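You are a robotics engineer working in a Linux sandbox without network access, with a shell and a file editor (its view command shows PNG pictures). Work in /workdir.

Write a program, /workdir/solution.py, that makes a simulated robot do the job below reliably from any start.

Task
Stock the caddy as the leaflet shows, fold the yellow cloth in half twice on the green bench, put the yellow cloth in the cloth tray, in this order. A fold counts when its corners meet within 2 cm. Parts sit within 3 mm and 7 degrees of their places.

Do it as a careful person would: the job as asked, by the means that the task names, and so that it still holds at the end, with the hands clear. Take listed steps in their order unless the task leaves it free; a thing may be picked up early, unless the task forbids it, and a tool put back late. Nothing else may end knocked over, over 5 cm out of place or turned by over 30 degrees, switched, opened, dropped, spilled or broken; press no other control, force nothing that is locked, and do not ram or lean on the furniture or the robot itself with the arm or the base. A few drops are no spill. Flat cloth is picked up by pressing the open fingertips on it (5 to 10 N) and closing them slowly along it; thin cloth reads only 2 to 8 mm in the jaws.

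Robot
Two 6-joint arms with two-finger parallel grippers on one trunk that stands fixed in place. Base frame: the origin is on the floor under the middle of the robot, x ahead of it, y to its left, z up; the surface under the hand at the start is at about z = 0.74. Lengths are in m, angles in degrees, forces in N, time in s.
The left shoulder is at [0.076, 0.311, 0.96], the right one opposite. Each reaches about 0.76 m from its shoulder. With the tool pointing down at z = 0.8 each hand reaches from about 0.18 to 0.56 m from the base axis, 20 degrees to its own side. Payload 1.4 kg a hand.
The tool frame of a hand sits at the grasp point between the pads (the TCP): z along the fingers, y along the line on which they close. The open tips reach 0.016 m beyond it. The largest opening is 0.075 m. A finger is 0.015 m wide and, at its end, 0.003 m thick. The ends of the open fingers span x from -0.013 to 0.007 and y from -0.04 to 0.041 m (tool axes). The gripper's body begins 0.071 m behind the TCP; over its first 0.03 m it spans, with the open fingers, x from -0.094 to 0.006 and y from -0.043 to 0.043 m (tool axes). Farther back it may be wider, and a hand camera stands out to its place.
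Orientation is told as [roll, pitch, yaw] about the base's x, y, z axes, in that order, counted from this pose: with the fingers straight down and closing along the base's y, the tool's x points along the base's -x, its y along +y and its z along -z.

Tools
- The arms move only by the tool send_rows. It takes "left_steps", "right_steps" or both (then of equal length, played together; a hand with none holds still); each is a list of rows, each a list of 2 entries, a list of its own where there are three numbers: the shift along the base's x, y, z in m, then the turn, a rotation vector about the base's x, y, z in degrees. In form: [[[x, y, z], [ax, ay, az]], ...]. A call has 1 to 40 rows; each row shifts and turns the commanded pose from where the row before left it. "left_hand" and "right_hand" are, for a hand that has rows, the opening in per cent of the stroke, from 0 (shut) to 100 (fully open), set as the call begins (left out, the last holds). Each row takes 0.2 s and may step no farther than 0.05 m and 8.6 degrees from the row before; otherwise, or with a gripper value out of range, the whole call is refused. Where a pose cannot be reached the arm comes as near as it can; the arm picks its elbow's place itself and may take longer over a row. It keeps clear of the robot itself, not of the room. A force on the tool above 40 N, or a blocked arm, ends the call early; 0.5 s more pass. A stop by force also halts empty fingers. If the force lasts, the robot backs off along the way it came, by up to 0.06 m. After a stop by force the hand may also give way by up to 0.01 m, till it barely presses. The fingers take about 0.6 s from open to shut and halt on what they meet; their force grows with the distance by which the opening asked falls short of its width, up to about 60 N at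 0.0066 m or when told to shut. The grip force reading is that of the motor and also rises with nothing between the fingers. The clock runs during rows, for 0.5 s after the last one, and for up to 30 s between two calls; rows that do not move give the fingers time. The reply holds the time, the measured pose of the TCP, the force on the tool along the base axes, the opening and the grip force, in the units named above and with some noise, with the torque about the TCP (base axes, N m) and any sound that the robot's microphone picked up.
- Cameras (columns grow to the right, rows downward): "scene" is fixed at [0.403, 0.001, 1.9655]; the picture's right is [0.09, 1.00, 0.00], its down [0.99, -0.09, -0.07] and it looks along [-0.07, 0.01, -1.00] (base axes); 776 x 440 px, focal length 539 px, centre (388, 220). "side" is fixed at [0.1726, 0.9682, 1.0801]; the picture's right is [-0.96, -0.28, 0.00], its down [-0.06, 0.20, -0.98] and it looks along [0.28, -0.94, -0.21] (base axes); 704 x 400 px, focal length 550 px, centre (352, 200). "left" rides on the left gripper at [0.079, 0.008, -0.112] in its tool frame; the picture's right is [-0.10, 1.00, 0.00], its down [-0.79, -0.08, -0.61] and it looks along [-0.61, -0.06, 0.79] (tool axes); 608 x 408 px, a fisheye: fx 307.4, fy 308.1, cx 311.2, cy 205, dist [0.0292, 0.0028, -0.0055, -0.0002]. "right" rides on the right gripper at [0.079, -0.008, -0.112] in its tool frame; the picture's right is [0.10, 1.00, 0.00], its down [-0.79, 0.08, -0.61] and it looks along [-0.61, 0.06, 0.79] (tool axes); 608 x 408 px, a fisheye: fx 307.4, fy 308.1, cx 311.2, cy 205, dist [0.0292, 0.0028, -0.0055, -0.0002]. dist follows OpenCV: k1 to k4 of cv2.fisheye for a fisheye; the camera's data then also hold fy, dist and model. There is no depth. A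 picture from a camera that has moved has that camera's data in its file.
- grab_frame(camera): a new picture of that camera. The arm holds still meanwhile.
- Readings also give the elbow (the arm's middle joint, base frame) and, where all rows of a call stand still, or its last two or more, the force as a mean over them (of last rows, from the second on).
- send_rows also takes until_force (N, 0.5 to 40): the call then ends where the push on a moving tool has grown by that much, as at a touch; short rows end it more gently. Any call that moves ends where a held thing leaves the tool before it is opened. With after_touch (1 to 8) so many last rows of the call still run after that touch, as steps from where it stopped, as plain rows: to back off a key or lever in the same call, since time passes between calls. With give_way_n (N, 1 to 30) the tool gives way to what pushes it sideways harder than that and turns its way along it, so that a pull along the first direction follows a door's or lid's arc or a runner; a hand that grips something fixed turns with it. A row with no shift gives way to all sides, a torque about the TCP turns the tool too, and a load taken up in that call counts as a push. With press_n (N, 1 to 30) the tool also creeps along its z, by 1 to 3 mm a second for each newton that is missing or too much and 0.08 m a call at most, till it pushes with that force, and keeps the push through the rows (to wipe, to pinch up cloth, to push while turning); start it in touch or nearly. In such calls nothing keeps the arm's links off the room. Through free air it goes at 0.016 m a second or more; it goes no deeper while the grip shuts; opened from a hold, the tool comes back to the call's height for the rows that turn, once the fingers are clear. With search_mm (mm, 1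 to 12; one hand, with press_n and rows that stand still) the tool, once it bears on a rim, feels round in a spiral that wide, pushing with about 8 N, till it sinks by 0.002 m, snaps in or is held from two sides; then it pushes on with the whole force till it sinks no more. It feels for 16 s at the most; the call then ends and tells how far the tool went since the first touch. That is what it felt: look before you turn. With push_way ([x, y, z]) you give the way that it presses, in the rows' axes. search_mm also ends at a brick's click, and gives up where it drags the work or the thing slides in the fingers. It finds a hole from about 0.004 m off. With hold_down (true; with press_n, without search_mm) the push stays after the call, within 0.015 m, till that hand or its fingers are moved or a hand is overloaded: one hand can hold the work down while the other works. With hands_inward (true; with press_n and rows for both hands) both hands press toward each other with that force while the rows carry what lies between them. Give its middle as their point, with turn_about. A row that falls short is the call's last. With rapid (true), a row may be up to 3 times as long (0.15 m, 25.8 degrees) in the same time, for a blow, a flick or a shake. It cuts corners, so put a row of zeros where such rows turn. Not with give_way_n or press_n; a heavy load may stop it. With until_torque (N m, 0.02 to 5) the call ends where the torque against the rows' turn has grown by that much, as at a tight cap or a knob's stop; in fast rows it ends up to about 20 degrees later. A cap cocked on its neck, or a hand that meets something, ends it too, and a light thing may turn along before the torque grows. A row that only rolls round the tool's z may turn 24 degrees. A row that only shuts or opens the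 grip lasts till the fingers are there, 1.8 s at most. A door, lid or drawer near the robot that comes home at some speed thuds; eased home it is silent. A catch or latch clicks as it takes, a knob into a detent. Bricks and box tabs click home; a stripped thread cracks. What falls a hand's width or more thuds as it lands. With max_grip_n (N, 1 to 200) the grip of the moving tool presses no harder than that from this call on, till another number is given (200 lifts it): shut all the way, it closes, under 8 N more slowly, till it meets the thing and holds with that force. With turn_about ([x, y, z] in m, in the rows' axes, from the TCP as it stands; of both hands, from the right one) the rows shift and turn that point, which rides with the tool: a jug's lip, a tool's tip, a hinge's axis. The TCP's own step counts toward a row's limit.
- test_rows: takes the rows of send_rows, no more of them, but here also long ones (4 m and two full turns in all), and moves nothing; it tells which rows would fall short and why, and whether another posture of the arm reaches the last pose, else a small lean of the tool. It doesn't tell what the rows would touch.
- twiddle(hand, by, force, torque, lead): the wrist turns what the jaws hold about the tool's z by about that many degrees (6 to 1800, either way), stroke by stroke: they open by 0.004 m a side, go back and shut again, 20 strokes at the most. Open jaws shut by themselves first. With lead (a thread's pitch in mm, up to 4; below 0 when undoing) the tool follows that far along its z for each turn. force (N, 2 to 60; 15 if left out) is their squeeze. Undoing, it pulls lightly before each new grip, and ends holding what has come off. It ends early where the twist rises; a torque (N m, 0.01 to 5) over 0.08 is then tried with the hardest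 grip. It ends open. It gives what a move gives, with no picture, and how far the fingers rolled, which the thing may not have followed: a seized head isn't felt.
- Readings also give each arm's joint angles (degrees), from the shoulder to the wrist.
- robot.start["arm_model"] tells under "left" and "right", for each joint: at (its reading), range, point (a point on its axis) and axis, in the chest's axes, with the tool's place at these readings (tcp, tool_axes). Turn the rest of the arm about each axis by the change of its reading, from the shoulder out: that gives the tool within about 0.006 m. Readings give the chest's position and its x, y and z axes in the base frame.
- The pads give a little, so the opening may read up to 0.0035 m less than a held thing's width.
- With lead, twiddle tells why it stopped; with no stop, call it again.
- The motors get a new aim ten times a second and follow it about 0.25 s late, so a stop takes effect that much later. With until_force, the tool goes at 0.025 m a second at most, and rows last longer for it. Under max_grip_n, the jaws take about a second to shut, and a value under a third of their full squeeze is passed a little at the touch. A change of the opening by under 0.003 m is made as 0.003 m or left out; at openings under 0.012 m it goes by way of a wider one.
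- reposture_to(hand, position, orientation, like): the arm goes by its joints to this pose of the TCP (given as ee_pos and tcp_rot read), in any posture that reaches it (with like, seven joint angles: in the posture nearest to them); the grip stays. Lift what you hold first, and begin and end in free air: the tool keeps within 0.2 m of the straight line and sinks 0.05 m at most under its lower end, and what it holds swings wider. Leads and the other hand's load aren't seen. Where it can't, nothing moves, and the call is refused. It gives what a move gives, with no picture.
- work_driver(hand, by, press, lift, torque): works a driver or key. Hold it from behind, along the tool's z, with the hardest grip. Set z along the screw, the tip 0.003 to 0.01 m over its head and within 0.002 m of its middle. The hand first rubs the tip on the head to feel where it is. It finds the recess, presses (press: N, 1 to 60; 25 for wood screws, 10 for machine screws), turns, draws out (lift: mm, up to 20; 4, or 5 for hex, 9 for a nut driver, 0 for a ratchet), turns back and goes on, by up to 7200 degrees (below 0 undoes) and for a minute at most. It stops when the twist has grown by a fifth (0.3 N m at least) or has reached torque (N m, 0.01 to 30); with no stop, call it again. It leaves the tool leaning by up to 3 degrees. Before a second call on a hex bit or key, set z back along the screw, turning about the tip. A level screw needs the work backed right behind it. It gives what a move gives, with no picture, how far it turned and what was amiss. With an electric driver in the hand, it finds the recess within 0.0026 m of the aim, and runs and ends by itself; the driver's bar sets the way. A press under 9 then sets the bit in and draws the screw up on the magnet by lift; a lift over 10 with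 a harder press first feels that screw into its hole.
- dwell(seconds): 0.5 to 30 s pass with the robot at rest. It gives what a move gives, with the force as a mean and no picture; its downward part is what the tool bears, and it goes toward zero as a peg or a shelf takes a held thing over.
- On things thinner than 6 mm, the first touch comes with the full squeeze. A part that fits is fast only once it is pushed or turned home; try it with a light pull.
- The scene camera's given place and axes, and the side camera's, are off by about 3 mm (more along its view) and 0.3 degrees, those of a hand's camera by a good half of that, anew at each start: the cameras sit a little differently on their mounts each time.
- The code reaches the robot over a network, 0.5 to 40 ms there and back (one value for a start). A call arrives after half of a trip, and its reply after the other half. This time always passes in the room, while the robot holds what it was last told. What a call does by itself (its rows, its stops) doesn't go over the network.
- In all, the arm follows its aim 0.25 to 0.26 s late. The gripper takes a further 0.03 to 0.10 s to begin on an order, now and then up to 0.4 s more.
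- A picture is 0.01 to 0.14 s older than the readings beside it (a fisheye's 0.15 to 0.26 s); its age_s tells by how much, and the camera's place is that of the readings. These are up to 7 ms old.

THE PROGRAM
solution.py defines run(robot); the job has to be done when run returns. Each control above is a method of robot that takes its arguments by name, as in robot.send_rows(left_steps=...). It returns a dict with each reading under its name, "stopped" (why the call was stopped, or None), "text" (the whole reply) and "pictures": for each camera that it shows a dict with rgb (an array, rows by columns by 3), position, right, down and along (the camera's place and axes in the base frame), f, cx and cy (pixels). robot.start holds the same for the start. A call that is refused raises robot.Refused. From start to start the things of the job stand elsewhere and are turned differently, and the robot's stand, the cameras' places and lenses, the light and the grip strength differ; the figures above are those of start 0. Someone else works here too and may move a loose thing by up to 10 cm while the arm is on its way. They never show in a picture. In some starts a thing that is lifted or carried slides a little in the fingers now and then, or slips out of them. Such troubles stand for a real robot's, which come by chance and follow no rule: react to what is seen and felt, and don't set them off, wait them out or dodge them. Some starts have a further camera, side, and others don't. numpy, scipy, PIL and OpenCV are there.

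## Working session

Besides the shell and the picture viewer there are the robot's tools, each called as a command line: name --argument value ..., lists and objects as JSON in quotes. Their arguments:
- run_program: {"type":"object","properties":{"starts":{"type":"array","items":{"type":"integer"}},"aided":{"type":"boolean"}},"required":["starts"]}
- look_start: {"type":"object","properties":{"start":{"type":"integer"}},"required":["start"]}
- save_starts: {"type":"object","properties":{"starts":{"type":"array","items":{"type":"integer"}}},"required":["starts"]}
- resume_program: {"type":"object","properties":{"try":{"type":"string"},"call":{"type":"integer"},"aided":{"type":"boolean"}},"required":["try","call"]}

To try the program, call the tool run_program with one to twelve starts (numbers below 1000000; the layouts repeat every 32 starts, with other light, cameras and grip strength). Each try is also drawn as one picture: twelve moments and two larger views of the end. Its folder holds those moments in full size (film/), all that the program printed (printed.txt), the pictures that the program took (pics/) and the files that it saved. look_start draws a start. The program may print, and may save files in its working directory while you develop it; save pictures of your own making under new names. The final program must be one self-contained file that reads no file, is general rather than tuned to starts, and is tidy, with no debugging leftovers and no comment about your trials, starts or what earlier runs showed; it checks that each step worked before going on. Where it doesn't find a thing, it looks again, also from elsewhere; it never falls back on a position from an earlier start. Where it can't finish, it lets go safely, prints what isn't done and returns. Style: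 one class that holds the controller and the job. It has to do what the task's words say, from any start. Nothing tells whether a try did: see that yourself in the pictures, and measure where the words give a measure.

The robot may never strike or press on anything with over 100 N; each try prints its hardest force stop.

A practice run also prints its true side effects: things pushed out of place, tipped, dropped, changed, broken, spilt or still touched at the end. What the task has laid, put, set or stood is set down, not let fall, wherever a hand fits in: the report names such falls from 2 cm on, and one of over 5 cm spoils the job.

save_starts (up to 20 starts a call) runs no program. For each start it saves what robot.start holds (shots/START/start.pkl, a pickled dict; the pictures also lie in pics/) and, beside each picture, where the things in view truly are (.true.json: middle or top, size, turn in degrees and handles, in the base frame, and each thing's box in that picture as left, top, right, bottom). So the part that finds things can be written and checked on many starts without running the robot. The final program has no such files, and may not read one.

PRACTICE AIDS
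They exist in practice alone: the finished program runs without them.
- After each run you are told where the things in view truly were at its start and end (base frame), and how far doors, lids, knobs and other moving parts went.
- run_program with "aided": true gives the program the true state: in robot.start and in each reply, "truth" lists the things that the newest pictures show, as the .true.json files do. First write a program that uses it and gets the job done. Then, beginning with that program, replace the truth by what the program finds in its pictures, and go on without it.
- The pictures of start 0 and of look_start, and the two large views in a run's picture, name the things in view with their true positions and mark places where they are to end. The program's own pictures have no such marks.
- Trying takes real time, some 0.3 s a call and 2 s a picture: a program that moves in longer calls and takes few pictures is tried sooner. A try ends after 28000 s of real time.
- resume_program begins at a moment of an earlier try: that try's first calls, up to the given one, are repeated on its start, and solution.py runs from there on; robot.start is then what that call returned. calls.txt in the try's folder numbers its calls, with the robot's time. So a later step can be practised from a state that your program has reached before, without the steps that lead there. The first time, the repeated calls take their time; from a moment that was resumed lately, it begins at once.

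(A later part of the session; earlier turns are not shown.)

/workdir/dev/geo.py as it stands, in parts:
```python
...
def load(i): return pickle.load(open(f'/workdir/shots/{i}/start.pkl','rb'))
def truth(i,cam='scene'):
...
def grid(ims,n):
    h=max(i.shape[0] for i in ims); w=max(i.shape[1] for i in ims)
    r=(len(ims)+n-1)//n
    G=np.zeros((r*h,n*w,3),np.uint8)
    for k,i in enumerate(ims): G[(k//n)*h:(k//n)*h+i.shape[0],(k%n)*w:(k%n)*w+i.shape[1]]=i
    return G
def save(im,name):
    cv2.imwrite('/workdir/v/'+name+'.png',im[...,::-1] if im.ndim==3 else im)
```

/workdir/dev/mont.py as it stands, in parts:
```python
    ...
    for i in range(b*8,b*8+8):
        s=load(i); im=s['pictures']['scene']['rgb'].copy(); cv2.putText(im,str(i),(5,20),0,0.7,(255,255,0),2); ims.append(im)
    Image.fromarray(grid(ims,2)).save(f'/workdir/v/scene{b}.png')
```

View /workdir/v/caddies.png

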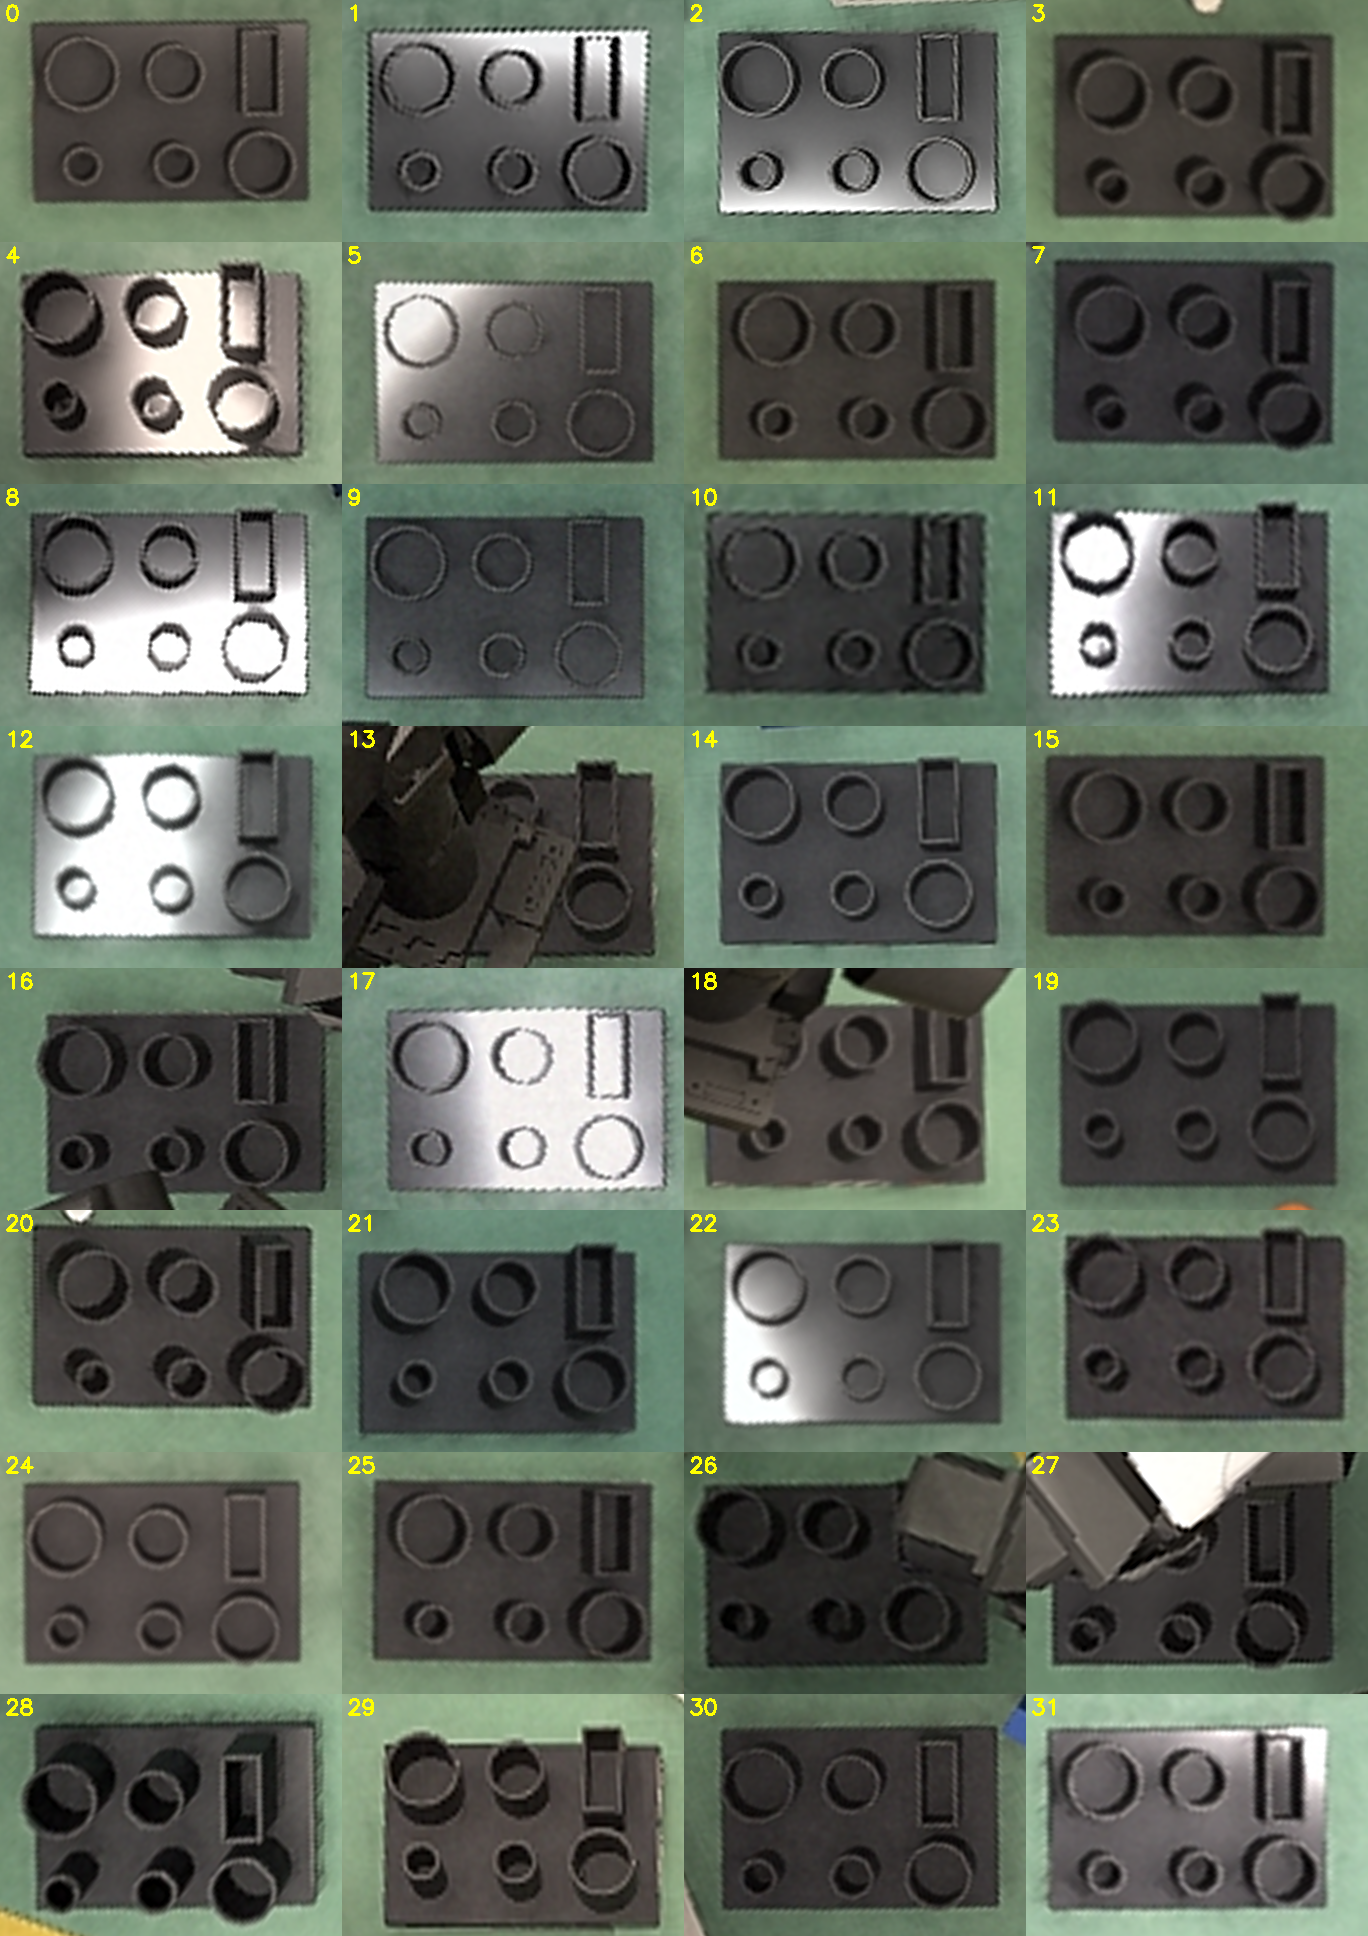

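```bash
cd /workdir/dev; python3 - <<'E'
from geo import *
ims=[]
for i in range(32):
    s=load(i)
    im=cv2.resize(s['pictures']['side']['rgb'],None,fx=.55,fy=.55,interpolation=cv2.INTER_AREA)
    cv2.putText(im,str(i),(5,20),0,0.7,(255,255,0),2); ims.append(im)
save(grid(ims,4),'sides')
E
```

```text
(no output)
```

View /workdir/v/sides.png

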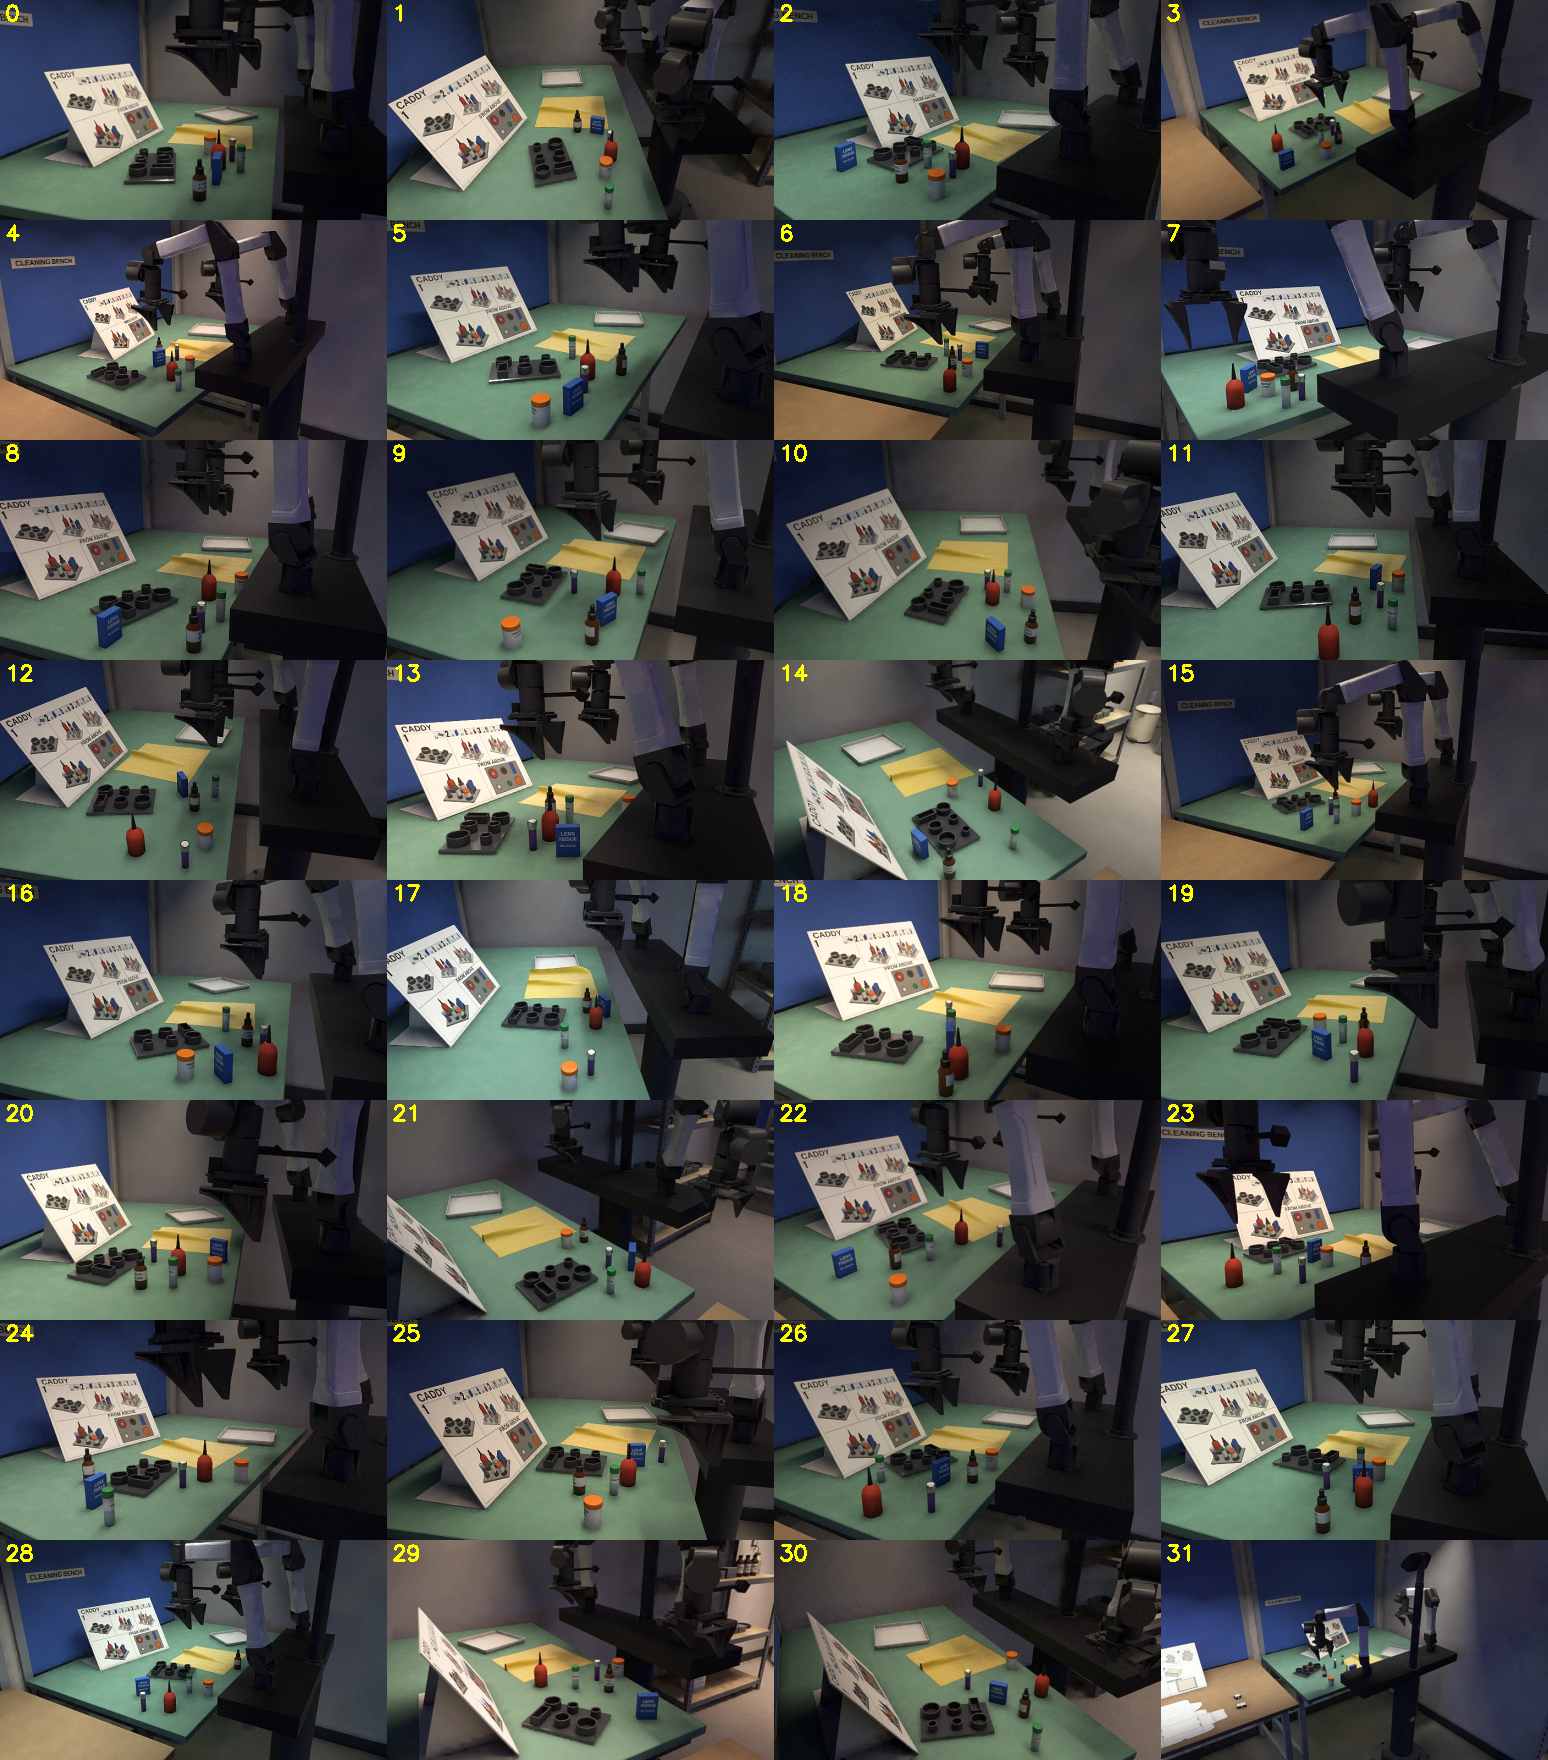

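```bash
cd /workdir/dev; cat > kin.py <<'E'
import numpy as np
from scipy.spatial.transform import Rotation as Rot
R0=np.diag([-1.,1.,-1.])
def rv(v): return Rot.from_rotvec(v).as_matrix()
def rpy(a): return Rot.from_euler('xyz',a,degrees=True).as_matrix()@R0
class Arm:
    def __init__(s,start,side):
        m=start['arm_model'][side]; k=[0,1,3,4,5,6]
        C=np.array(start['chest axes']).T; c=np.array(start['chest position'])
        s.at=np.radians(np.array(m['at'])[k]); s.rng=np.radians(np.array(m['range'])[k])
        s.pt=np.array(m['point'])[k]@C.T+c; s.ax=np.array(m['axis'])[k]@C.T
        s.ax/=np.linalg.norm(s.ax,axis=1)[:,None]
        s.tcp=C@np.array(m['tcp'])+c; s.R=C@np.array(m['tool_axes']).T
    def fk(s,q,full=False):
        R=np.eye(3);t=np.zeros(3);pts=[];axs=[]
        for i in range(6):
            pts.append(R@s.pt[i]+t);axs.append(R@s.ax[i])
            Ri=rv(s.ax[i]*(q[i]-s.at[i])); t=t+R@(s.pt[i]-Ri@s.pt[i]); R=R@Ri
        if full: return R@s.tcp+t,R@s.R,np.array(pts),np.array(axs)
        return R@s.tcp+t,R@s.R
    def ik(s,p,R,q=None,n=60):
        q=s.at.copy() if q is None else q.copy()
        for _ in range(n):
            pp,RR,pts,axs=s.fk(q,True)
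            e=np.r_[p-pp,0.2*Rot.from_matrix(R@RR.T).as_rotvec()]
            if np.linalg.norm(e)<1e-4: break
            J=np.r_[np.cross(axs,pp-pts).T,0.2*axs.T]
            dq=J.T@np.linalg.solve(J@J.T+1e-4*np.eye(6),e)
            dq*=min(1,0.4/np.abs(dq).max())
            q=np.clip(q+dq,s.rng[:,0],s.rng[:,1])
        return q,np.linalg.norm(e)
E
python3 - <<'E'
from geo import *; from kin import *
np.set_printoptions(precision=4,suppress=True)
for i in [0,1,5]:
  s=load(i)
  for side in ['left','right']:
    a=Arm(s,side)
    p,R,pts,axs=a.fk(np.radians([0,0,90,0,90,0]),True)
    print(side,p,R.T.round(3).tolist());print(np.c_[pts,axs])
s=load(0);a=Arm(s,'left')
for z in [0.755,0.80,0.86]:
  for tilt in [-20,0,10,20,30,40,50,60]:
    ok=[];q=None
    for x in np.arange(0.16,0.85,0.005):
        qq,e=a.ik(np.array([x,0.3,z]),rpy([0,-tilt,0]),q)
        if e<3e-4: ok.append(x);q=qq
    print(z,tilt,round(ok[0],3),round(ok[-1],3),np.degrees(q).round())
E
```

```text
left [0.5652 0.3003 1.2399] [[-0.0, -0.0, -1.0], [-0.0, 1.0, -0.0], [1.0, 0.0, -0.0]]
[[ 0.06    0.3001  0.9191  0.      0.     -1.    ]
 [ 0.08    0.3001  0.96   -0.0003  1.      0.    ]
 [ 0.08    0.3001  1.224  -0.0003  1.      0.    ]
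 [ 0.325   0.3002  1.2839 -0.0003  1.      0.    ]
 [ 0.3989  0.3002  1.3234  0.0001  0.0001  1.    ]
 [ 0.4342  0.3003  1.284  -1.     -0.0003  0.0001]]
right [ 0.5655 -0.2997  1.24  ] [[-0.0, -0.0, -1.0], [-0.0, 1.0, -0.0], [1.0, 0.0, -0.0]]
[[ 0.0602 -0.2999  0.9191  0.      0.      1.    ]
 [ 0.0802 -0.2998  0.96   -0.0005  1.      0.    ]
 [ 0.0802 -0.2999  1.224  -0.0005  1.      0.    ]
 [ 0.3252 -0.2997  1.284  -0.0005  1.      0.    ]
 [ 0.3993 -0.2997  1.3235 -0.     -0.     -1.    ]
 [ 0.4345 -0.2997  1.284   1.      0.0004 -0.0001]]
left [0.5653 0.3001 1.2399] [[-0.0, 0.0, -1.0], [-0.0, 1.0, 0.0], [1.0, 0.0, -0.0]]
[[ 0.06    0.3001  0.919   0.      0.     -1.    ]
 [ 0.08    0.3001  0.9599 -0.0001  1.      0.    ]
 [ 0.08    0.3     1.2239 -0.0001  1.     -0.    ]
 [ 0.325   0.3001  1.2838 -0.0001  1.      0.    ]
 [ 0.3989  0.3002  1.3234  0.0001 -0.0001  1.    ]
 [ 0.4343  0.3001  1.2839 -1.     -0.      0.0001]]
right [ 0.5653 -0.2999  1.2398] [[-0.0, 0.0, -1.0], [0.0, 1.0, 0.0], [1.0, -0.0, -0.0]]
[[ 0.06   -0.2999  0.919   0.      0.      1.    ]
 [ 0.08   -0.2999  0.9599 -0.      1.      0.    ]
 [ 0.08   -0.2999  1.2239 -0.      1.      0.    ]
 [ 0.325  -0.2999  1.2838 -0.      1.      0.    ]
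 [ 0.399  -0.2999  1.3233 -0.0001  0.0001 -1.    ]
 [ 0.4342 -0.3     1.2838  1.     -0.     -0.0001]]
left [0.5651 0.3002 1.2401] [[-0.0, 0.0, -1.0], [-0.0, 1.0, 0.0], [1.0, 0.0, -0.0]]
[[ 0.0599  0.3     0.9192  0.      0.     -1.    ]
 [ 0.0799  0.3     0.9601 -0.0003  1.      0.    ]
 [ 0.0799  0.3     1.2241 -0.0003  1.     -0.    ]
 [ 0.3249  0.3001  1.284  -0.0003  1.     -0.    ]
 [ 0.3988  0.3001  1.3235  0.0001  0.      1.    ]
 [ 0.4342  0.3001  1.2841 -1.     -0.0004  0.0001]]
right [ 0.5654 -0.2998  1.2401] [[-0.0, -0.0, -1.0], [-0.0, 1.0, -0.0], [1.0, 0.0, -0.0]]
[[ 0.0601 -0.3     0.9192  0.      0.      1.    ]
 [ 0.0802 -0.2999  0.9601 -0.0003  1.      0.    ]
 [ 0.0801 -0.2999  1.2241 -0.0003  1.     -0.    ]
 [ 0.3251 -0.2999  1.2841 -0.0003  1.     -0.    ]
 [ 0.3992 -0.2998  1.3235 -0.0002 -0.     -1.    ]
 [ 0.4344 -0.2998  1.2841  1.      0.0004 -0.0001]]
0.755 -20 0.16 0.465 [ 0. 80. 34. 87. 90.  0.]
0.755 0 0.16 0.55 [ 0. 82. 21. 76. 90.  0.]
0.755 10 0.16 0.59 [ 0. 79. 27. 64. 90.  0.]
0.755 20 0.2 0.635 [ 0. 83. 21. 57. 90.  0.]
0.755 30 0.245 0.675 [ 0. 81. 26. 43. 90.  0.]
0.755 40 0.29 0.715 [ 0. 84. 24. 32. 90.  0.]
0.755 50 0.32 0.75 [ 0. 87. 23. 20. 90.  0.]
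0.755 60 0.38 0.78 [ 0. 93. 17.  9. 90.  0.]
0.8 -20 0.16 0.455 [ 0. 71. 42. 88. 90.  0.]
0.8 0 0.16 0.545 [ 0. 78. 21. 82. 90.  0.]
0.8 10 0.16 0.585 [ 0. 75. 26. 70. 90.  0.]
0.8 20 0.16 0.63 [ 0. 78. 20. 62. 90.  0.]
0.8 30 0.21 0.67 [ 0. 76. 27. 47. 90.  0.]
0.8 40 0.27 0.71 [ 0. 77. 29. 35. 90.  0.]
0.8 50 0.32 0.75 [ 0. 83. 22. 25. 90.  0.]
0.8 60 0.355 0.78 [ 0. 85. 25. 10. 90.  0.]
0.86 -20 0.16 0.425 [ 0. 56. 56. 88. 90.  0.]
0.86 0 0.16 0.53 [ 0. 68. 26. 86. 90.  0.]
0.86 10 0.16 0.57 [ 0. 67. 28. 75. 90.  0.]
0.86 20 0.16 0.615 [ 0. 69. 25. 66. 90.  0.]
0.86 30 0.16 0.66 [ 0. 71. 23. 56. 90.  0.]
0.86 40 0.17 0.705 [ 0. 77. 14. 49. 90.  0.]
0.86 50 0.215 0.74 [ 0. 73. 29. 29. 90.  0.]
0.86 60 0.33 0.775 [ 0. 77. 28. 15. 90.  0.]
```

```bash
cd /workdir/dev; python3 - <<'E'
from geo import *; from kin import *
np.set_printoptions(precision=3,suppress=True,linewidth=200)
sock={'red air blower':(-.063,-.032),'dropper bottle':(0,-.032),'blue tissue pack':(.06,-.032),'purple inspection torch':(-.063,.032),'swab tube':(0,.032),'finger cot jar':(.06,.032)}
L=np.array([.06,.3]);Rr=np.array([.06,-.3])
for i in range(32):
    t=truth(i);c=t['caddy'];a=np.radians(c['yaw']);u=np.array([np.cos(a),np.sin(a)]);v=np.array([np.sin(a),-np.cos(a)])
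    rs=[np.linalg.norm(c['centre'][:2]+u*p[0]+v*p[1]-L) for p in sock.values()]
    ri=[np.linalg.norm(t[n]['centre'][:2]-L) for n in sock]
    cs=np.array(t['yellow cloth']['corners'])[:,:2]
    P=np.array([t[n]['centre'][:2] for n in sock]); D=np.linalg.norm(P[:,None]-P[None],axis=2)+np.eye(6)
    print(i,'sock',np.array(rs),'item',np.array(ri),'mind',round(D.min(),3),'cloth',np.sort(np.minimum(np.linalg.norm(cs-L,axis=1),np.linalg.norm(cs-Rr,axis=1))),'tray',round(np.linalg.norm(t['cloth tray']['top'][:2]-Rr),3),'edge',round(t['green bench']['top'][0]-.395,3))
E
cd /workdir; cat > solution.py <<'E'
import numpy as np, time, pickle
from scipy.spatial.transform import Rotation as Rot
R0=np.diag([-1.,1.,-1.])
def rpy(a): return Rot.from_euler('xyz',a,degrees=True).as_matrix()@R0
def run(robot):
    st=robot.start
    cmd={s:[np.array(st[s+'_ee_pos']),rpy(st[s+'_tcp_rot'])] for s in ['left','right']}
    log=[]
    def go(s,p,a,hand=None,hold=0,**kw):
        p0,Ra=cmd[s];R=rpy(a);d=np.array(p)-p0;w=np.degrees(Rot.from_matrix(R@Ra.T).as_rotvec())
        n=max(1,int(np.ceil(max(np.linalg.norm(d)/0.035,np.linalg.norm(w)/7))))
        rows=[[list(d/n),list(w/n)]]*n+[[[0,0,0],[0,0,0]]]*hold
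        if hand is not None: kw[s+'_hand']=hand
        t=time.time();r=robot.send_rows(**{s+'_steps':rows},**kw);cmd[s]=[np.array(p,float),R]
        print('go',s,p,a,'n',n,'wall',round(time.time()-t,2),'t',r['time'],r[s+'_ee_pos'],r[s+'_tcp_rot'],r[s+'_ft_force'],r['stopped'],list(r['pictures']))
        return r
    def pic(c):
        t=time.time();r=robot.grab_frame(camera=c);print('pic',c,round(time.time()-t,2),r['time']);log.append(r);return r
    r=go('right',[0.3,-0.35,1.02],[0,0,0]);print(r['text'])
    go('left',[0.35,0.3,1.0],[0,0,0]);pic('left')
    go('left',[0.58,0.1,1.02],[0,-25,-20]);pic('left')
    go('left',[0.62,0.1,0.92],[0,-30,-20]);pic('left')
    go('left',[0.50,0.24,0.93],[0,0,0]);pic('left')
    go('left',[0.50,0.24,0.87],[0,0,0]);pic('left')
    go('left',[0.50,0.24,0.87],[0,0,0],hold=5);r=pic('left');print(r['text'])
    go('left',[0.50,0.24,0.87],[0,0,60]);pic('left')
    go('left',[0.50,0.24,0.87],[0,0,-60]);pic('left')
    go('left',[0.50,0.24,0.93],[0,-20,0]);pic('left')
    go('left',[0.33,0.2,0.95],[0,0,0]);pic('left')
    go('left',[0.33,0.2,0.95],[0,0,0],hand=50);pic('left')
    go('left',[0.33,0.2,0.95],[0,0,0],hand=0);pic('left')
    pic('side');pic('scene')
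    pickle.dump(log,open('log.pkl','wb'))
E
```

```text
0 sock [0.456 0.424 0.399 0.51  0.481 0.46 ] item [0.295 0.287 0.262 0.302 0.235 0.389] mind 0.063 cloth [0.227 0.357 0.522 0.568] tray 0.386 edge 0.185
1 sock [0.476 0.467 0.467 0.539 0.531 0.531] item [0.303 0.409 0.331 0.288 0.424 0.354] mind 0.058 cloth [0.293 0.342 0.584 0.606] tray 0.486 edge 0.235
2 sock [0.523 0.52  0.524 0.46  0.456 0.46 ] item [0.31  0.398 0.58  0.291 0.382 0.288] mind 0.068 cloth [0.267 0.3   0.554 0.563] tray 0.361 edge 0.235
3 sock [0.463 0.46  0.465 0.526 0.524 0.528] item [0.5   0.319 0.416 0.385 0.368 0.297] mind 0.07 cloth [0.291 0.32  0.578 0.59 ] tray 0.481 edge 0.285
4 sock [0.429 0.486 0.542 0.404 0.465 0.522] item [0.269 0.476 0.397 0.394 0.216 0.267] mind 0.091 cloth [0.275 0.281 0.494 0.576] tray 0.461 edge 0.185
5 sock [0.5   0.538 0.579 0.553 0.588 0.626] item [0.405 0.379 0.32  0.349 0.55  0.363] mind 0.082 cloth [0.356 0.458 0.651 0.707] tray 0.544 edge 0.285
6 sock [0.434 0.494 0.553 0.456 0.514 0.57 ] item [0.249 0.32  0.357 0.377 0.458 0.242] mind 0.078 cloth [0.275 0.432 0.569 0.656] tray 0.398 edge 0.235
7 sock [0.494 0.482 0.479 0.556 0.546 0.543] item [0.398 0.331 0.437 0.26  0.271 0.36 ] mind 0.056 cloth [0.303 0.337 0.58  0.621] tray 0.361 edge 0.235
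8 sock [0.351 0.365 0.388 0.414 0.427 0.446] item [0.274 0.21  0.382 0.194 0.168 0.274] mind 0.07 cloth [0.188 0.341 0.483 0.569] tray 0.379 edge 0.185
9 sock [0.536 0.537 0.546 0.472 0.473 0.483] item [0.286 0.313 0.272 0.386 0.225 0.486] mind 0.075 cloth [0.295 0.295 0.572 0.574] tray 0.317 edge 0.235
10 sock [0.574 0.582 0.595 0.638 0.645 0.657] item [0.453 0.358 0.45  0.488 0.424 0.351] mind 0.065 cloth [0.396 0.461 0.689 0.739] tray 0.526 edge 0.335
11 sock [0.39  0.45  0.507 0.418 0.474 0.529] item [0.364 0.278 0.288 0.218 0.195 0.225] mind 0.07 cloth [0.173 0.275 0.438 0.543] tray 0.39 edge 0.185
12 sock [0.446 0.507 0.565 0.468 0.526 0.583] item [0.426 0.293 0.367 0.321 0.271 0.254] mind 0.084 cloth [0.326 0.387 0.603 0.675] tray 0.355 edge 0.235
13 sock [0.473 0.5   0.532 0.414 0.445 0.481] item [0.322 0.437 0.232 0.313 0.377 0.379] mind 0.067 cloth [0.234 0.376 0.53  0.604] tray 0.367 edge 0.185
14 sock [0.488 0.491 0.501 0.424 0.427 0.438] item [0.269 0.542 0.56  0.284 0.361 0.389] mind 0.11 cloth [0.205 0.314 0.496 0.557] tray 0.476 edge 0.235
15 sock [0.486 0.505 0.529 0.549 0.565 0.587] item [0.298 0.369 0.389 0.354 0.296 0.269] mind 0.053 cloth [0.295 0.402 0.583 0.683] tray 0.524 edge 0.235
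16 sock [0.568 0.531 0.501 0.52  0.479 0.445] item [0.221 0.34  0.302 0.288 0.453 0.38 ] mind 0.053 cloth [0.307 0.396 0.6   0.634] tray 0.57 edge 0.235
17 sock [0.43  0.493 0.553 0.441 0.503 0.561] item [0.285 0.35  0.29  0.321 0.367 0.386] mind 0.062 cloth [0.252 0.377 0.538 0.606] tray 0.421 edge 0.235
18 sock [0.449 0.512 0.572 0.456 0.519 0.578] item [0.28  0.301 0.333 0.444 0.376 0.228] mind 0.064 cloth [0.338 0.345 0.609 0.636] tray 0.392 edge 0.235
19 sock [0.679 0.672 0.672 0.615 0.609 0.608] item [0.367 0.392 0.476 0.399 0.439 0.525] mind 0.064 cloth [0.394 0.44  0.668 0.733] tray 0.472 edge 0.335
20 sock [0.554 0.558 0.567 0.618 0.621 0.63 ] item [0.385 0.455 0.326 0.488 0.375 0.279] mind 0.08 cloth [0.287 0.338 0.579 0.598] tray 0.472 edge 0.285
21 sock [0.488 0.55  0.61  0.481 0.544 0.604] item [0.415 0.347 0.349 0.395 0.488 0.415] mind 0.069 cloth [0.343 0.347 0.621 0.634] tray 0.505 edge 0.335
22 sock [0.471 0.532 0.591 0.461 0.524 0.584] item [0.399 0.402 0.496 0.344 0.36  0.307] mind 0.097 cloth [0.252 0.386 0.533 0.656] tray 0.41 edge 0.235
23 sock [0.64  0.652 0.668 0.577 0.59  0.608] item [0.475 0.336 0.482 0.345 0.448 0.419] mind 0.065 cloth [0.286 0.372 0.581 0.604] tray 0.446 edge 0.285
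24 sock [0.474 0.458 0.45  0.535 0.521 0.514] item [0.355 0.61  0.507 0.366 0.443 0.289] mind 0.077 cloth [0.373 0.395 0.657 0.682] tray 0.4 edge 0.285
25 sock [0.392 0.454 0.514 0.393 0.456 0.516] item [0.296 0.43  0.27  0.206 0.345 0.44 ] mind 0.068 cloth [0.265 0.287 0.512 0.56 ] tray 0.319 edge 0.185
26 sock [0.501 0.484 0.475 0.441 0.421 0.411] item [0.423 0.249 0.313 0.291 0.472 0.278] mind 0.086 cloth [0.312 0.361 0.594 0.607] tray 0.378 edge 0.235
27 sock [0.581 0.523 0.468 0.56  0.5   0.443] item [0.224 0.269 0.269 0.347 0.362 0.299] mind 0.065 cloth [0.202 0.361 0.497 0.574] tray 0.409 edge 0.185
28 sock [0.419 0.471 0.523 0.459 0.507 0.556] item [0.314 0.416 0.456 0.405 0.306 0.238] mind 0.074 cloth [0.258 0.356 0.551 0.61 ] tray 0.438 edge 0.235
29 sock [0.483 0.508 0.537 0.424 0.452 0.485] item [0.477 0.283 0.326 0.289 0.373 0.212] mind 0.081 cloth [0.252 0.31  0.533 0.547] tray 0.482 edge 0.235
30 sock [0.583 0.521 0.462 0.597 0.537 0.48 ] item [0.235 0.342 0.379 0.456 0.417 0.31 ] mind 0.093 cloth [0.251 0.323 0.544 0.547] tray 0.506 edge 0.235
31 sock [0.466 0.461 0.465 0.529 0.525 0.529] item [0.183 0.343 0.242 0.385 0.419 0.24 ] mind 0.087 cloth [0.2   0.278 0.462 0.549] tray 0.302 edge 0.185
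```

run_program --starts '[0]' --aided true

```text
start 0: the program crashed; ended at 4 s after 3 calls; force stops 0; side effects: none; picture: runs/003_start0/film.png
truly, at the start (base frame, m): caddy middle [0.508, 0.238, 0.757], turned 108.0 degrees; blue tissue pack middle [0.32, 0.267, 0.775], turned -176.0 degrees; red air blower middle [0.333, 0.189, 0.797], turned 102.0 degrees; dropper bottle middle [0.339, 0.366, 0.787], turned -124.0 degrees; purple inspection torch middle [0.305, 0.123, 0.775], turned 41.0 degrees; swab tube middle [0.27, 0.195, 0.779], turned -106.0 degrees; finger cot jar middle [0.382, 0.081, 0.77], turned 83.0 degrees; yellow cloth middle [0.419, -0.131, 0.742], its own corners [[0.257, 0.002, 0.741], [0.287, -0.293, 0.741], [0.579, -0.248, 0.741], [0.553, 0.018, 0.741]], 95% lying open; green bench top [0.58, -0.1, 0.74], turned 90.0 degrees; cloth tray top [0.423, -0.43, 0.744], turned 53.0 degrees
truly, at the end (base frame, m): caddy middle [0.508, 0.238, 0.757], turned 108.0 degrees; blue tissue pack middle [0.32, 0.267, 0.775], turned -176.0 degrees; red air blower middle [0.333, 0.189, 0.797], turned 102.0 degrees; dropper bottle middle [0.339, 0.366, 0.787], turned -124.0 degrees; purple inspection torch middle [0.305, 0.123, 0.775], turned 41.0 degrees; swab tube middle [0.27, 0.195, 0.779], turned -106.0 degrees; finger cot jar middle [0.382, 0.081, 0.77], turned 83.0 degrees; yellow cloth middle [0.419, -0.131, 0.742], its own corners [[0.257, 0.002, 0.741], [0.287, -0.293, 0.741], [0.579, -0.248, 0.741], [0.553, 0.018, 0.741]], 95% lying open; green bench top [0.58, -0.1, 0.74], turned 90.0 degrees; cloth tray top [0.423, -0.43, 0.744], turned 53.0 degrees; cloth tray middle [0.423, -0.43, 0.751], turned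 -127.0 degrees
go right [0.3, -0.35, 1.02] [0, 0, 0] n 8 wall 2.69 t 2.2 [0.2999, -0.3491, 1.0187] [-0.3, -0.1, -0.1] [-0.1, 0.7, -0.3] None []
time: 2.2
left_ee_pos: [0.2568, 0.4689, 1.0182]
left_tcp_rot: [0.8, -0.3, 0.1]
left_ft_force: [0.4, -0.7, 0.1]
left_wrist_torque: [0.0, 0.0, 0.02]
left_finger_gap: 0.0749
left_grip_force: 0.0
left_joint angles: [-34.7, 4.7, 0.0, 90.9, 83.7, 90.5, -34.6]
left_elbow: [0.0939, 0.3239, 1.223]
right_ee_pos: [0.2999, -0.3491, 1.0187]
right_tcp_rot: [-0.3, -0.1, -0.1]
right_ft_force: [-0.1, 0.7, -0.3]
right_wrist_torque: [0.03, -0.04, -0.07]
right_finger_gap: 0.0749
right_grip_force: 0.1
right_joint angles: [-9.7, 3.9, 0.0, 91.7, 84.2, 90.2, -9.6]
right_elbow: [0.0969, -0.3061, 1.2229]
right joints allow a turn about the tool's z of: [130.0, -110.0]
chest position: [0.0001, 0.0001, 0.96]
chest axes: [[1.0, 0.0, 0.0], [0.0, 1.0, 0.0], [0.0, 0.0, 1.0]]
go left [0.35, 0.3, 1.0] [0, 0, 0] n 6 wall 2.29 t 3.9 [0.3461, 0.3009, 1.0004] [0.0, 0.3, -0.1] [-5.3, 1.2, -3.7] None []
Traceback (most recent call last):
  File "solution.py", line 20, in run
    go('left',[0.35,0.3,1.0],[0,0,0]);pic('left')
                                      ~~~^^^^^^^^
  File "solution.py", line 18, in pic
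    t=time.time();r=robot.grab_frame(camera=c);print('pic',c,round(time.time()-t,2),r['time']);log.append(r);return r
                                                                                    ~^^^^^^^^
KeyError: 'time'
```

```bash
cd /workdir; sed -i "s/print('pic',c,round(time.time()-t,2),r\['time'\])/print('pic',c,round(time.time()-t,2),list(r))/" solution.py
```

```text
(no output)
```

run_program --starts '[0]' --aided true

```text
start 0: the program ran to its end; ended at 25 s after 27 calls; force stops 0; side effects: none; picture: runs/004_start0/film.png
truly, at the start (base frame, m): caddy middle [0.508, 0.238, 0.757], turned 108.0 degrees; blue tissue pack middle [0.32, 0.267, 0.775], turned -176.0 degrees; red air blower middle [0.333, 0.189, 0.797], turned 102.0 degrees; dropper bottle middle [0.339, 0.366, 0.787], turned -124.0 degrees; purple inspection torch middle [0.305, 0.123, 0.775], turned 41.0 degrees; swab tube middle [0.27, 0.195, 0.779], turned -106.0 degrees; finger cot jar middle [0.382, 0.081, 0.77], turned 83.0 degrees; yellow cloth middle [0.419, -0.131, 0.742], its own corners [[0.257, 0.002, 0.741], [0.287, -0.293, 0.741], [0.579, -0.248, 0.741], [0.553, 0.018, 0.741]], 95% lying open; green bench top [0.58, -0.1, 0.74], turned 90.0 degrees; cloth tray top [0.423, -0.43, 0.744], turned 53.0 degrees
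truly, at the end (base frame, m): caddy middle [0.508, 0.238, 0.757], turned 108.0 degrees; blue tissue pack middle [0.32, 0.267, 0.775], turned -176.0 degrees; red air blower middle [0.333, 0.189, 0.797], turned 102.0 degrees; dropper bottle middle [0.339, 0.366, 0.787], turned -124.0 degrees; purple inspection torch middle [0.305, 0.123, 0.775], turned 41.0 degrees; swab tube middle [0.27, 0.195, 0.779], turned -106.0 degrees; finger cot jar middle [0.382, 0.081, 0.77], turned 83.0 degrees; yellow cloth middle [0.419, -0.131, 0.742], its own corners [[0.257, 0.002, 0.741], [0.287, -0.293, 0.741], [0.579, -0.248, 0.741], [0.553, 0.018, 0.741]], 95% lying open; green bench top [0.58, -0.1, 0.74], turned 90.0 degrees; cloth tray top [0.423, -0.43, 0.744], turned 53.0 degrees; cloth tray middle [0.423, -0.43, 0.751], turned -127.0 degrees
position: [0.0001, 0.0001, 0.96]
chest axes: [[1.0, 0.0, 0.0], [0.0, 1.0, 0.0], [0.0, 0.0, 1.0]]
go left [0.35, 0.3, 1.0] [0, 0, 0] n 6 wall 2.25 t 3.9 [0.3461, 0.3009, 1.0004] [0.0, 0.3, -0.1] [-5.3, 1.2, -3.7] None []
pic left 1.59 ['stopped', 'text', 'taken', 'truth', 'pictures']
go left [0.58, 0.1, 1.02] [0, -25, -20] n 9 wall 2.14 t 5.9 [0.5141, 0.1573, 1.018] [-1.2, -19.2, -13.6] [-4.8, 1.1, -2.8] None []
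pic left 1.93 ['stopped', 'text', 'taken', 'truth', 'pictures']
go left [0.62, 0.1, 0.92] [0, -30, -20] n 4 wall 1.55 t 7.2 [0.5519, 0.1553, 0.9141] [-1.2, -22.9, -13.6] [0.7, -0.8, 1.2] None []
pic left 1.54 ['stopped', 'text', 'taken', 'truth', 'pictures']
go left [0.5, 0.24, 0.93] [0, 0, 0] n 6 wall 2.25 t 9.0 [0.4343, 0.2957, 0.9179] [1.3, 7.0, 5.3] [0.8, -0.6, 0.1] None []
pic left 1.43 ['stopped', 'text', 'taken', 'truth', 'pictures']
go left [0.5, 0.24, 0.87] [0, 0, 0] n 2 wall 1.11 t 10.0 [0.4318, 0.296, 0.8675] [1.3, 6.3, 5.4] [2.4, -0.6, 1.8] None []
pic left 1.51 ['stopped', 'text', 'taken', 'truth', 'pictures']
go left [0.5, 0.24, 0.87] [0, 0, 0] n 1 wall 1.94 t 11.7 [0.4315, 0.2961, 0.8675] [1.3, 6.3, 5.4] [0.7, -0.4, 1.2] None []
pic left 1.75 ['stopped', 'text', 'taken', 'truth', 'pictures']
taken
go left [0.5, 0.24, 0.87] [0, 0, 60] n 9 wall 2.78 t 14.1 [0.4307, 0.2977, 0.859] [2.5, 6.9, 65.2] [6.5, 0.8, -0.1] None []
pic left 2.34 ['stopped', 'text', 'taken', 'truth', 'pictures']
go left [0.5, 0.24, 0.87] [0, 0, -60] n 18 wall 4.51 t 18.2 [0.4305, 0.2999, 0.8592] [0.7, 7.3, -53.7] [-0.6, 0.1, -0.6] None []
pic left 1.84 ['stopped', 'text', 'taken', 'truth', 'pictures']
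go left [0.5, 0.24, 0.93] [0, -20, 0] n 9 wall 2.84 t 20.6 [0.4321, 0.2974, 0.9206] [0.1, -12.0, 5.3] [2.6, -1.3, 0.1] None []
pic left 1.54 ['stopped', 'text', 'taken', 'truth', 'pictures']
go left [0.33, 0.2, 0.95] [0, 0, 0] n 6 wall 2.35 t 22.4 [0.2677, 0.2592, 0.9419] [1.9, 6.5, 5.9] [3.7, -0.1, 0.0] None []
pic left 1.43 ['stopped', 'text', 'taken', 'truth', 'pictures']
go left [0.33, 0.2, 0.95] [0, 0, 0] n 1 wall 1.51 t 23.6 [0.2669, 0.2591, 0.9416] [1.8, 6.7, 5.9] [2.9, -0.2, 0.3] None []
pic left 1.98 ['stopped', 'text', 'taken', 'truth', 'pictures']
go left [0.33, 0.2, 0.95] [0, 0, 0] n 1 wall 1.32 t 24.7 [0.2659, 0.2587, 0.9417] [1.9, 6.7, 5.9] [3.9, 0.5, -0.1] None []
pic left 1.57 ['stopped', 'text', 'taken', 'truth', 'pictures']
pic side 0.64 ['stopped', 'text', 'taken', 'truth', 'pictures']
pic scene 0.8 ['stopped', 'text', 'taken', 'truth', 'pictures']
```

```bash
cd /workdir; ls -R runs | head -80
```

```text
runs:
003_start0
004_start0

runs/003_start0:
calls.txt
film
film.png
pics
printed.txt
solution.py

runs/003_start0/film:
00_0s.png
01_0s.png
02_0s.png
03_0s.png
04_0s.png
05_0s.png
06_4s.png
07_4s.png
08_4s.png
09_4s.png
10_4s.png
11_4s.png

runs/003_start0/pics:
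000_left.json
000_left.png
000_right.json
000_right.png
000_scene.json
000_scene.png
000_side.json
000_side.png
003_left.json
003_left.png

runs/004_start0:
calls.txt
film
film.png
log.pkl
pics
printed.txt
solution.py

runs/004_start0/film:
00_0s.png
01_6s.png
02_6s.png
03_12s.png
04_12s.png
05_18s.png
06_18s.png
07_24s.png
08_24s.png
09_25s.png
10_25s.png
11_25s.png

runs/004_start0/pics:
000_left.json
000_left.png
000_right.json
000_right.png
000_scene.json
000_scene.png
000_side.json
000_side.png
003_left.json
003_left.png
006_left.json
006_left.png
008_left.json
008_left.png
010_left.json
010_left.png
012_left.json
012_left.png
```

```bash
cd /workdir; cat runs/004_start0/calls.txt | cut -c1-250; cd dev; python3 - <<'E'
from geo import *
log=pickle.load(open('../runs/004_start0/log.pkl','rb'))
print(log[0]['taken'],log[0]['text'],log[0]['truth'])
ims=[list(r['pictures'].values())[0]['rgb'] for r in log]
save(grid(ims[:12],3),'a')
E
```

```text
1 2.2 s send_rows
2 3.9 s send_rows
3 3.9 s grab_frame
4 5.9 s send_rows
5 5.9 s grab_frame
6 7.2 s send_rows
7 7.2 s grab_frame
8 9.0 s send_rows
9 9.0 s grab_frame
10 10.0 s send_rows
11 10.0 s grab_frame
12 11.7 s send_rows
13 11.8 s grab_frame
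14 14.1 s send_rows
15 14.1 s grab_frame
16 18.2 s send_rows
17 18.3 s grab_frame
18 20.6 s send_rows
19 20.6 s grab_frame
20 22.4 s send_rows
21 22.4 s grab_frame
22 23.6 s send_rows
23 23.6 s grab_frame
24 24.7 s send_rows
25 24.7 s grab_frame
26 24.8 s grab_frame
27 24.8 s grab_frame
 taken [{'name': 'caddy', 'centre': [0.508, 0.238, 0.757], 'size': [0.196, 0.128, 0.034], 'yaw': 108.0, 'tilt': 0, 'foot_top_z': [0.74, 0.774]}, {'name': 'blue tissue pack', 'centre': [0.32, 0.267, 0.775], 'size': [0.02, 0.052, 0.07], 'yaw': -176.0, 'tilt': 0, 'foot_top_z': [0.74, 0.81]}, {'name': 'red air blower', 'centre': [0.333, 0.189, 0.797], 'size': [0.043, 0.043, 0.115], 'yaw': 102.0, 'tilt': 0, 'foot_top_z': [0.74, 0.855]}, {'name': 'dropper bottle', 'centre': [0.339, 0.366, 0.787], 'size': [0.032, 0.032, 0.095], 'yaw': -124.0, 'tilt': 0, 'foot_top_z': [0.74, 0.835]}, {'name': 'purple inspection torch', 'centre': [0.305, 0.123, 0.775], 'size': [0.022, 0.022, 0.07], 'yaw': 41.0, 'tilt': 0, 'foot_top_z': [0.74, 0.81]}, {'name': 'swab tube', 'centre': [0.27, 0.195, 0.779], 'size': [0.024, 0.024, 0.078], 'yaw': -106.0, 'tilt': 0, 'foot_top_z': [0.74, 0.818]}, {'name': 'finger cot jar', 'centre': [0.382, 0.081, 0.77], 'size': [0.04, 0.04, 0.06], 'yaw': 83.0, 'tilt': 0, 'foot_top_z': [0.74, 0.8]}, {'name': 'yellow cloth', 'centre': [0.419, -0.131, 0.742], 'corners': [[0.257, 0.002, 0.741], [0.287, -0.293, 0.741], [0.579, -0.248, 0.741], [0.553, 0.018, 0.741]], 'top_z': 0.765, 'own_corners': [[0.257, 0.002, 0.741], [0.287, -0.293, 0.741], [0.579, -0.248, 0.741], [0.553, 0.018, 0.741]], 'lies_open': 0.95}, {'name': 'green bench', 'top': [0.58, -0.1, 0.74], 'size': [1.21, 0.79], 'yaw': 90.0}, {'name': 'cloth tray', 'top': [0.423, -0.43, 0.744], 'size': [0.208, 0.208], 'yaw': 53.0}, {'name':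 'cloth tray', 'centre': [0.423, -0.43, 0.751], 'size': [0.22, 0.22, 0.022], 'yaw': -127.0, 'tilt': 0, 'foot_top_z': [0.74, 0.762]}]
```

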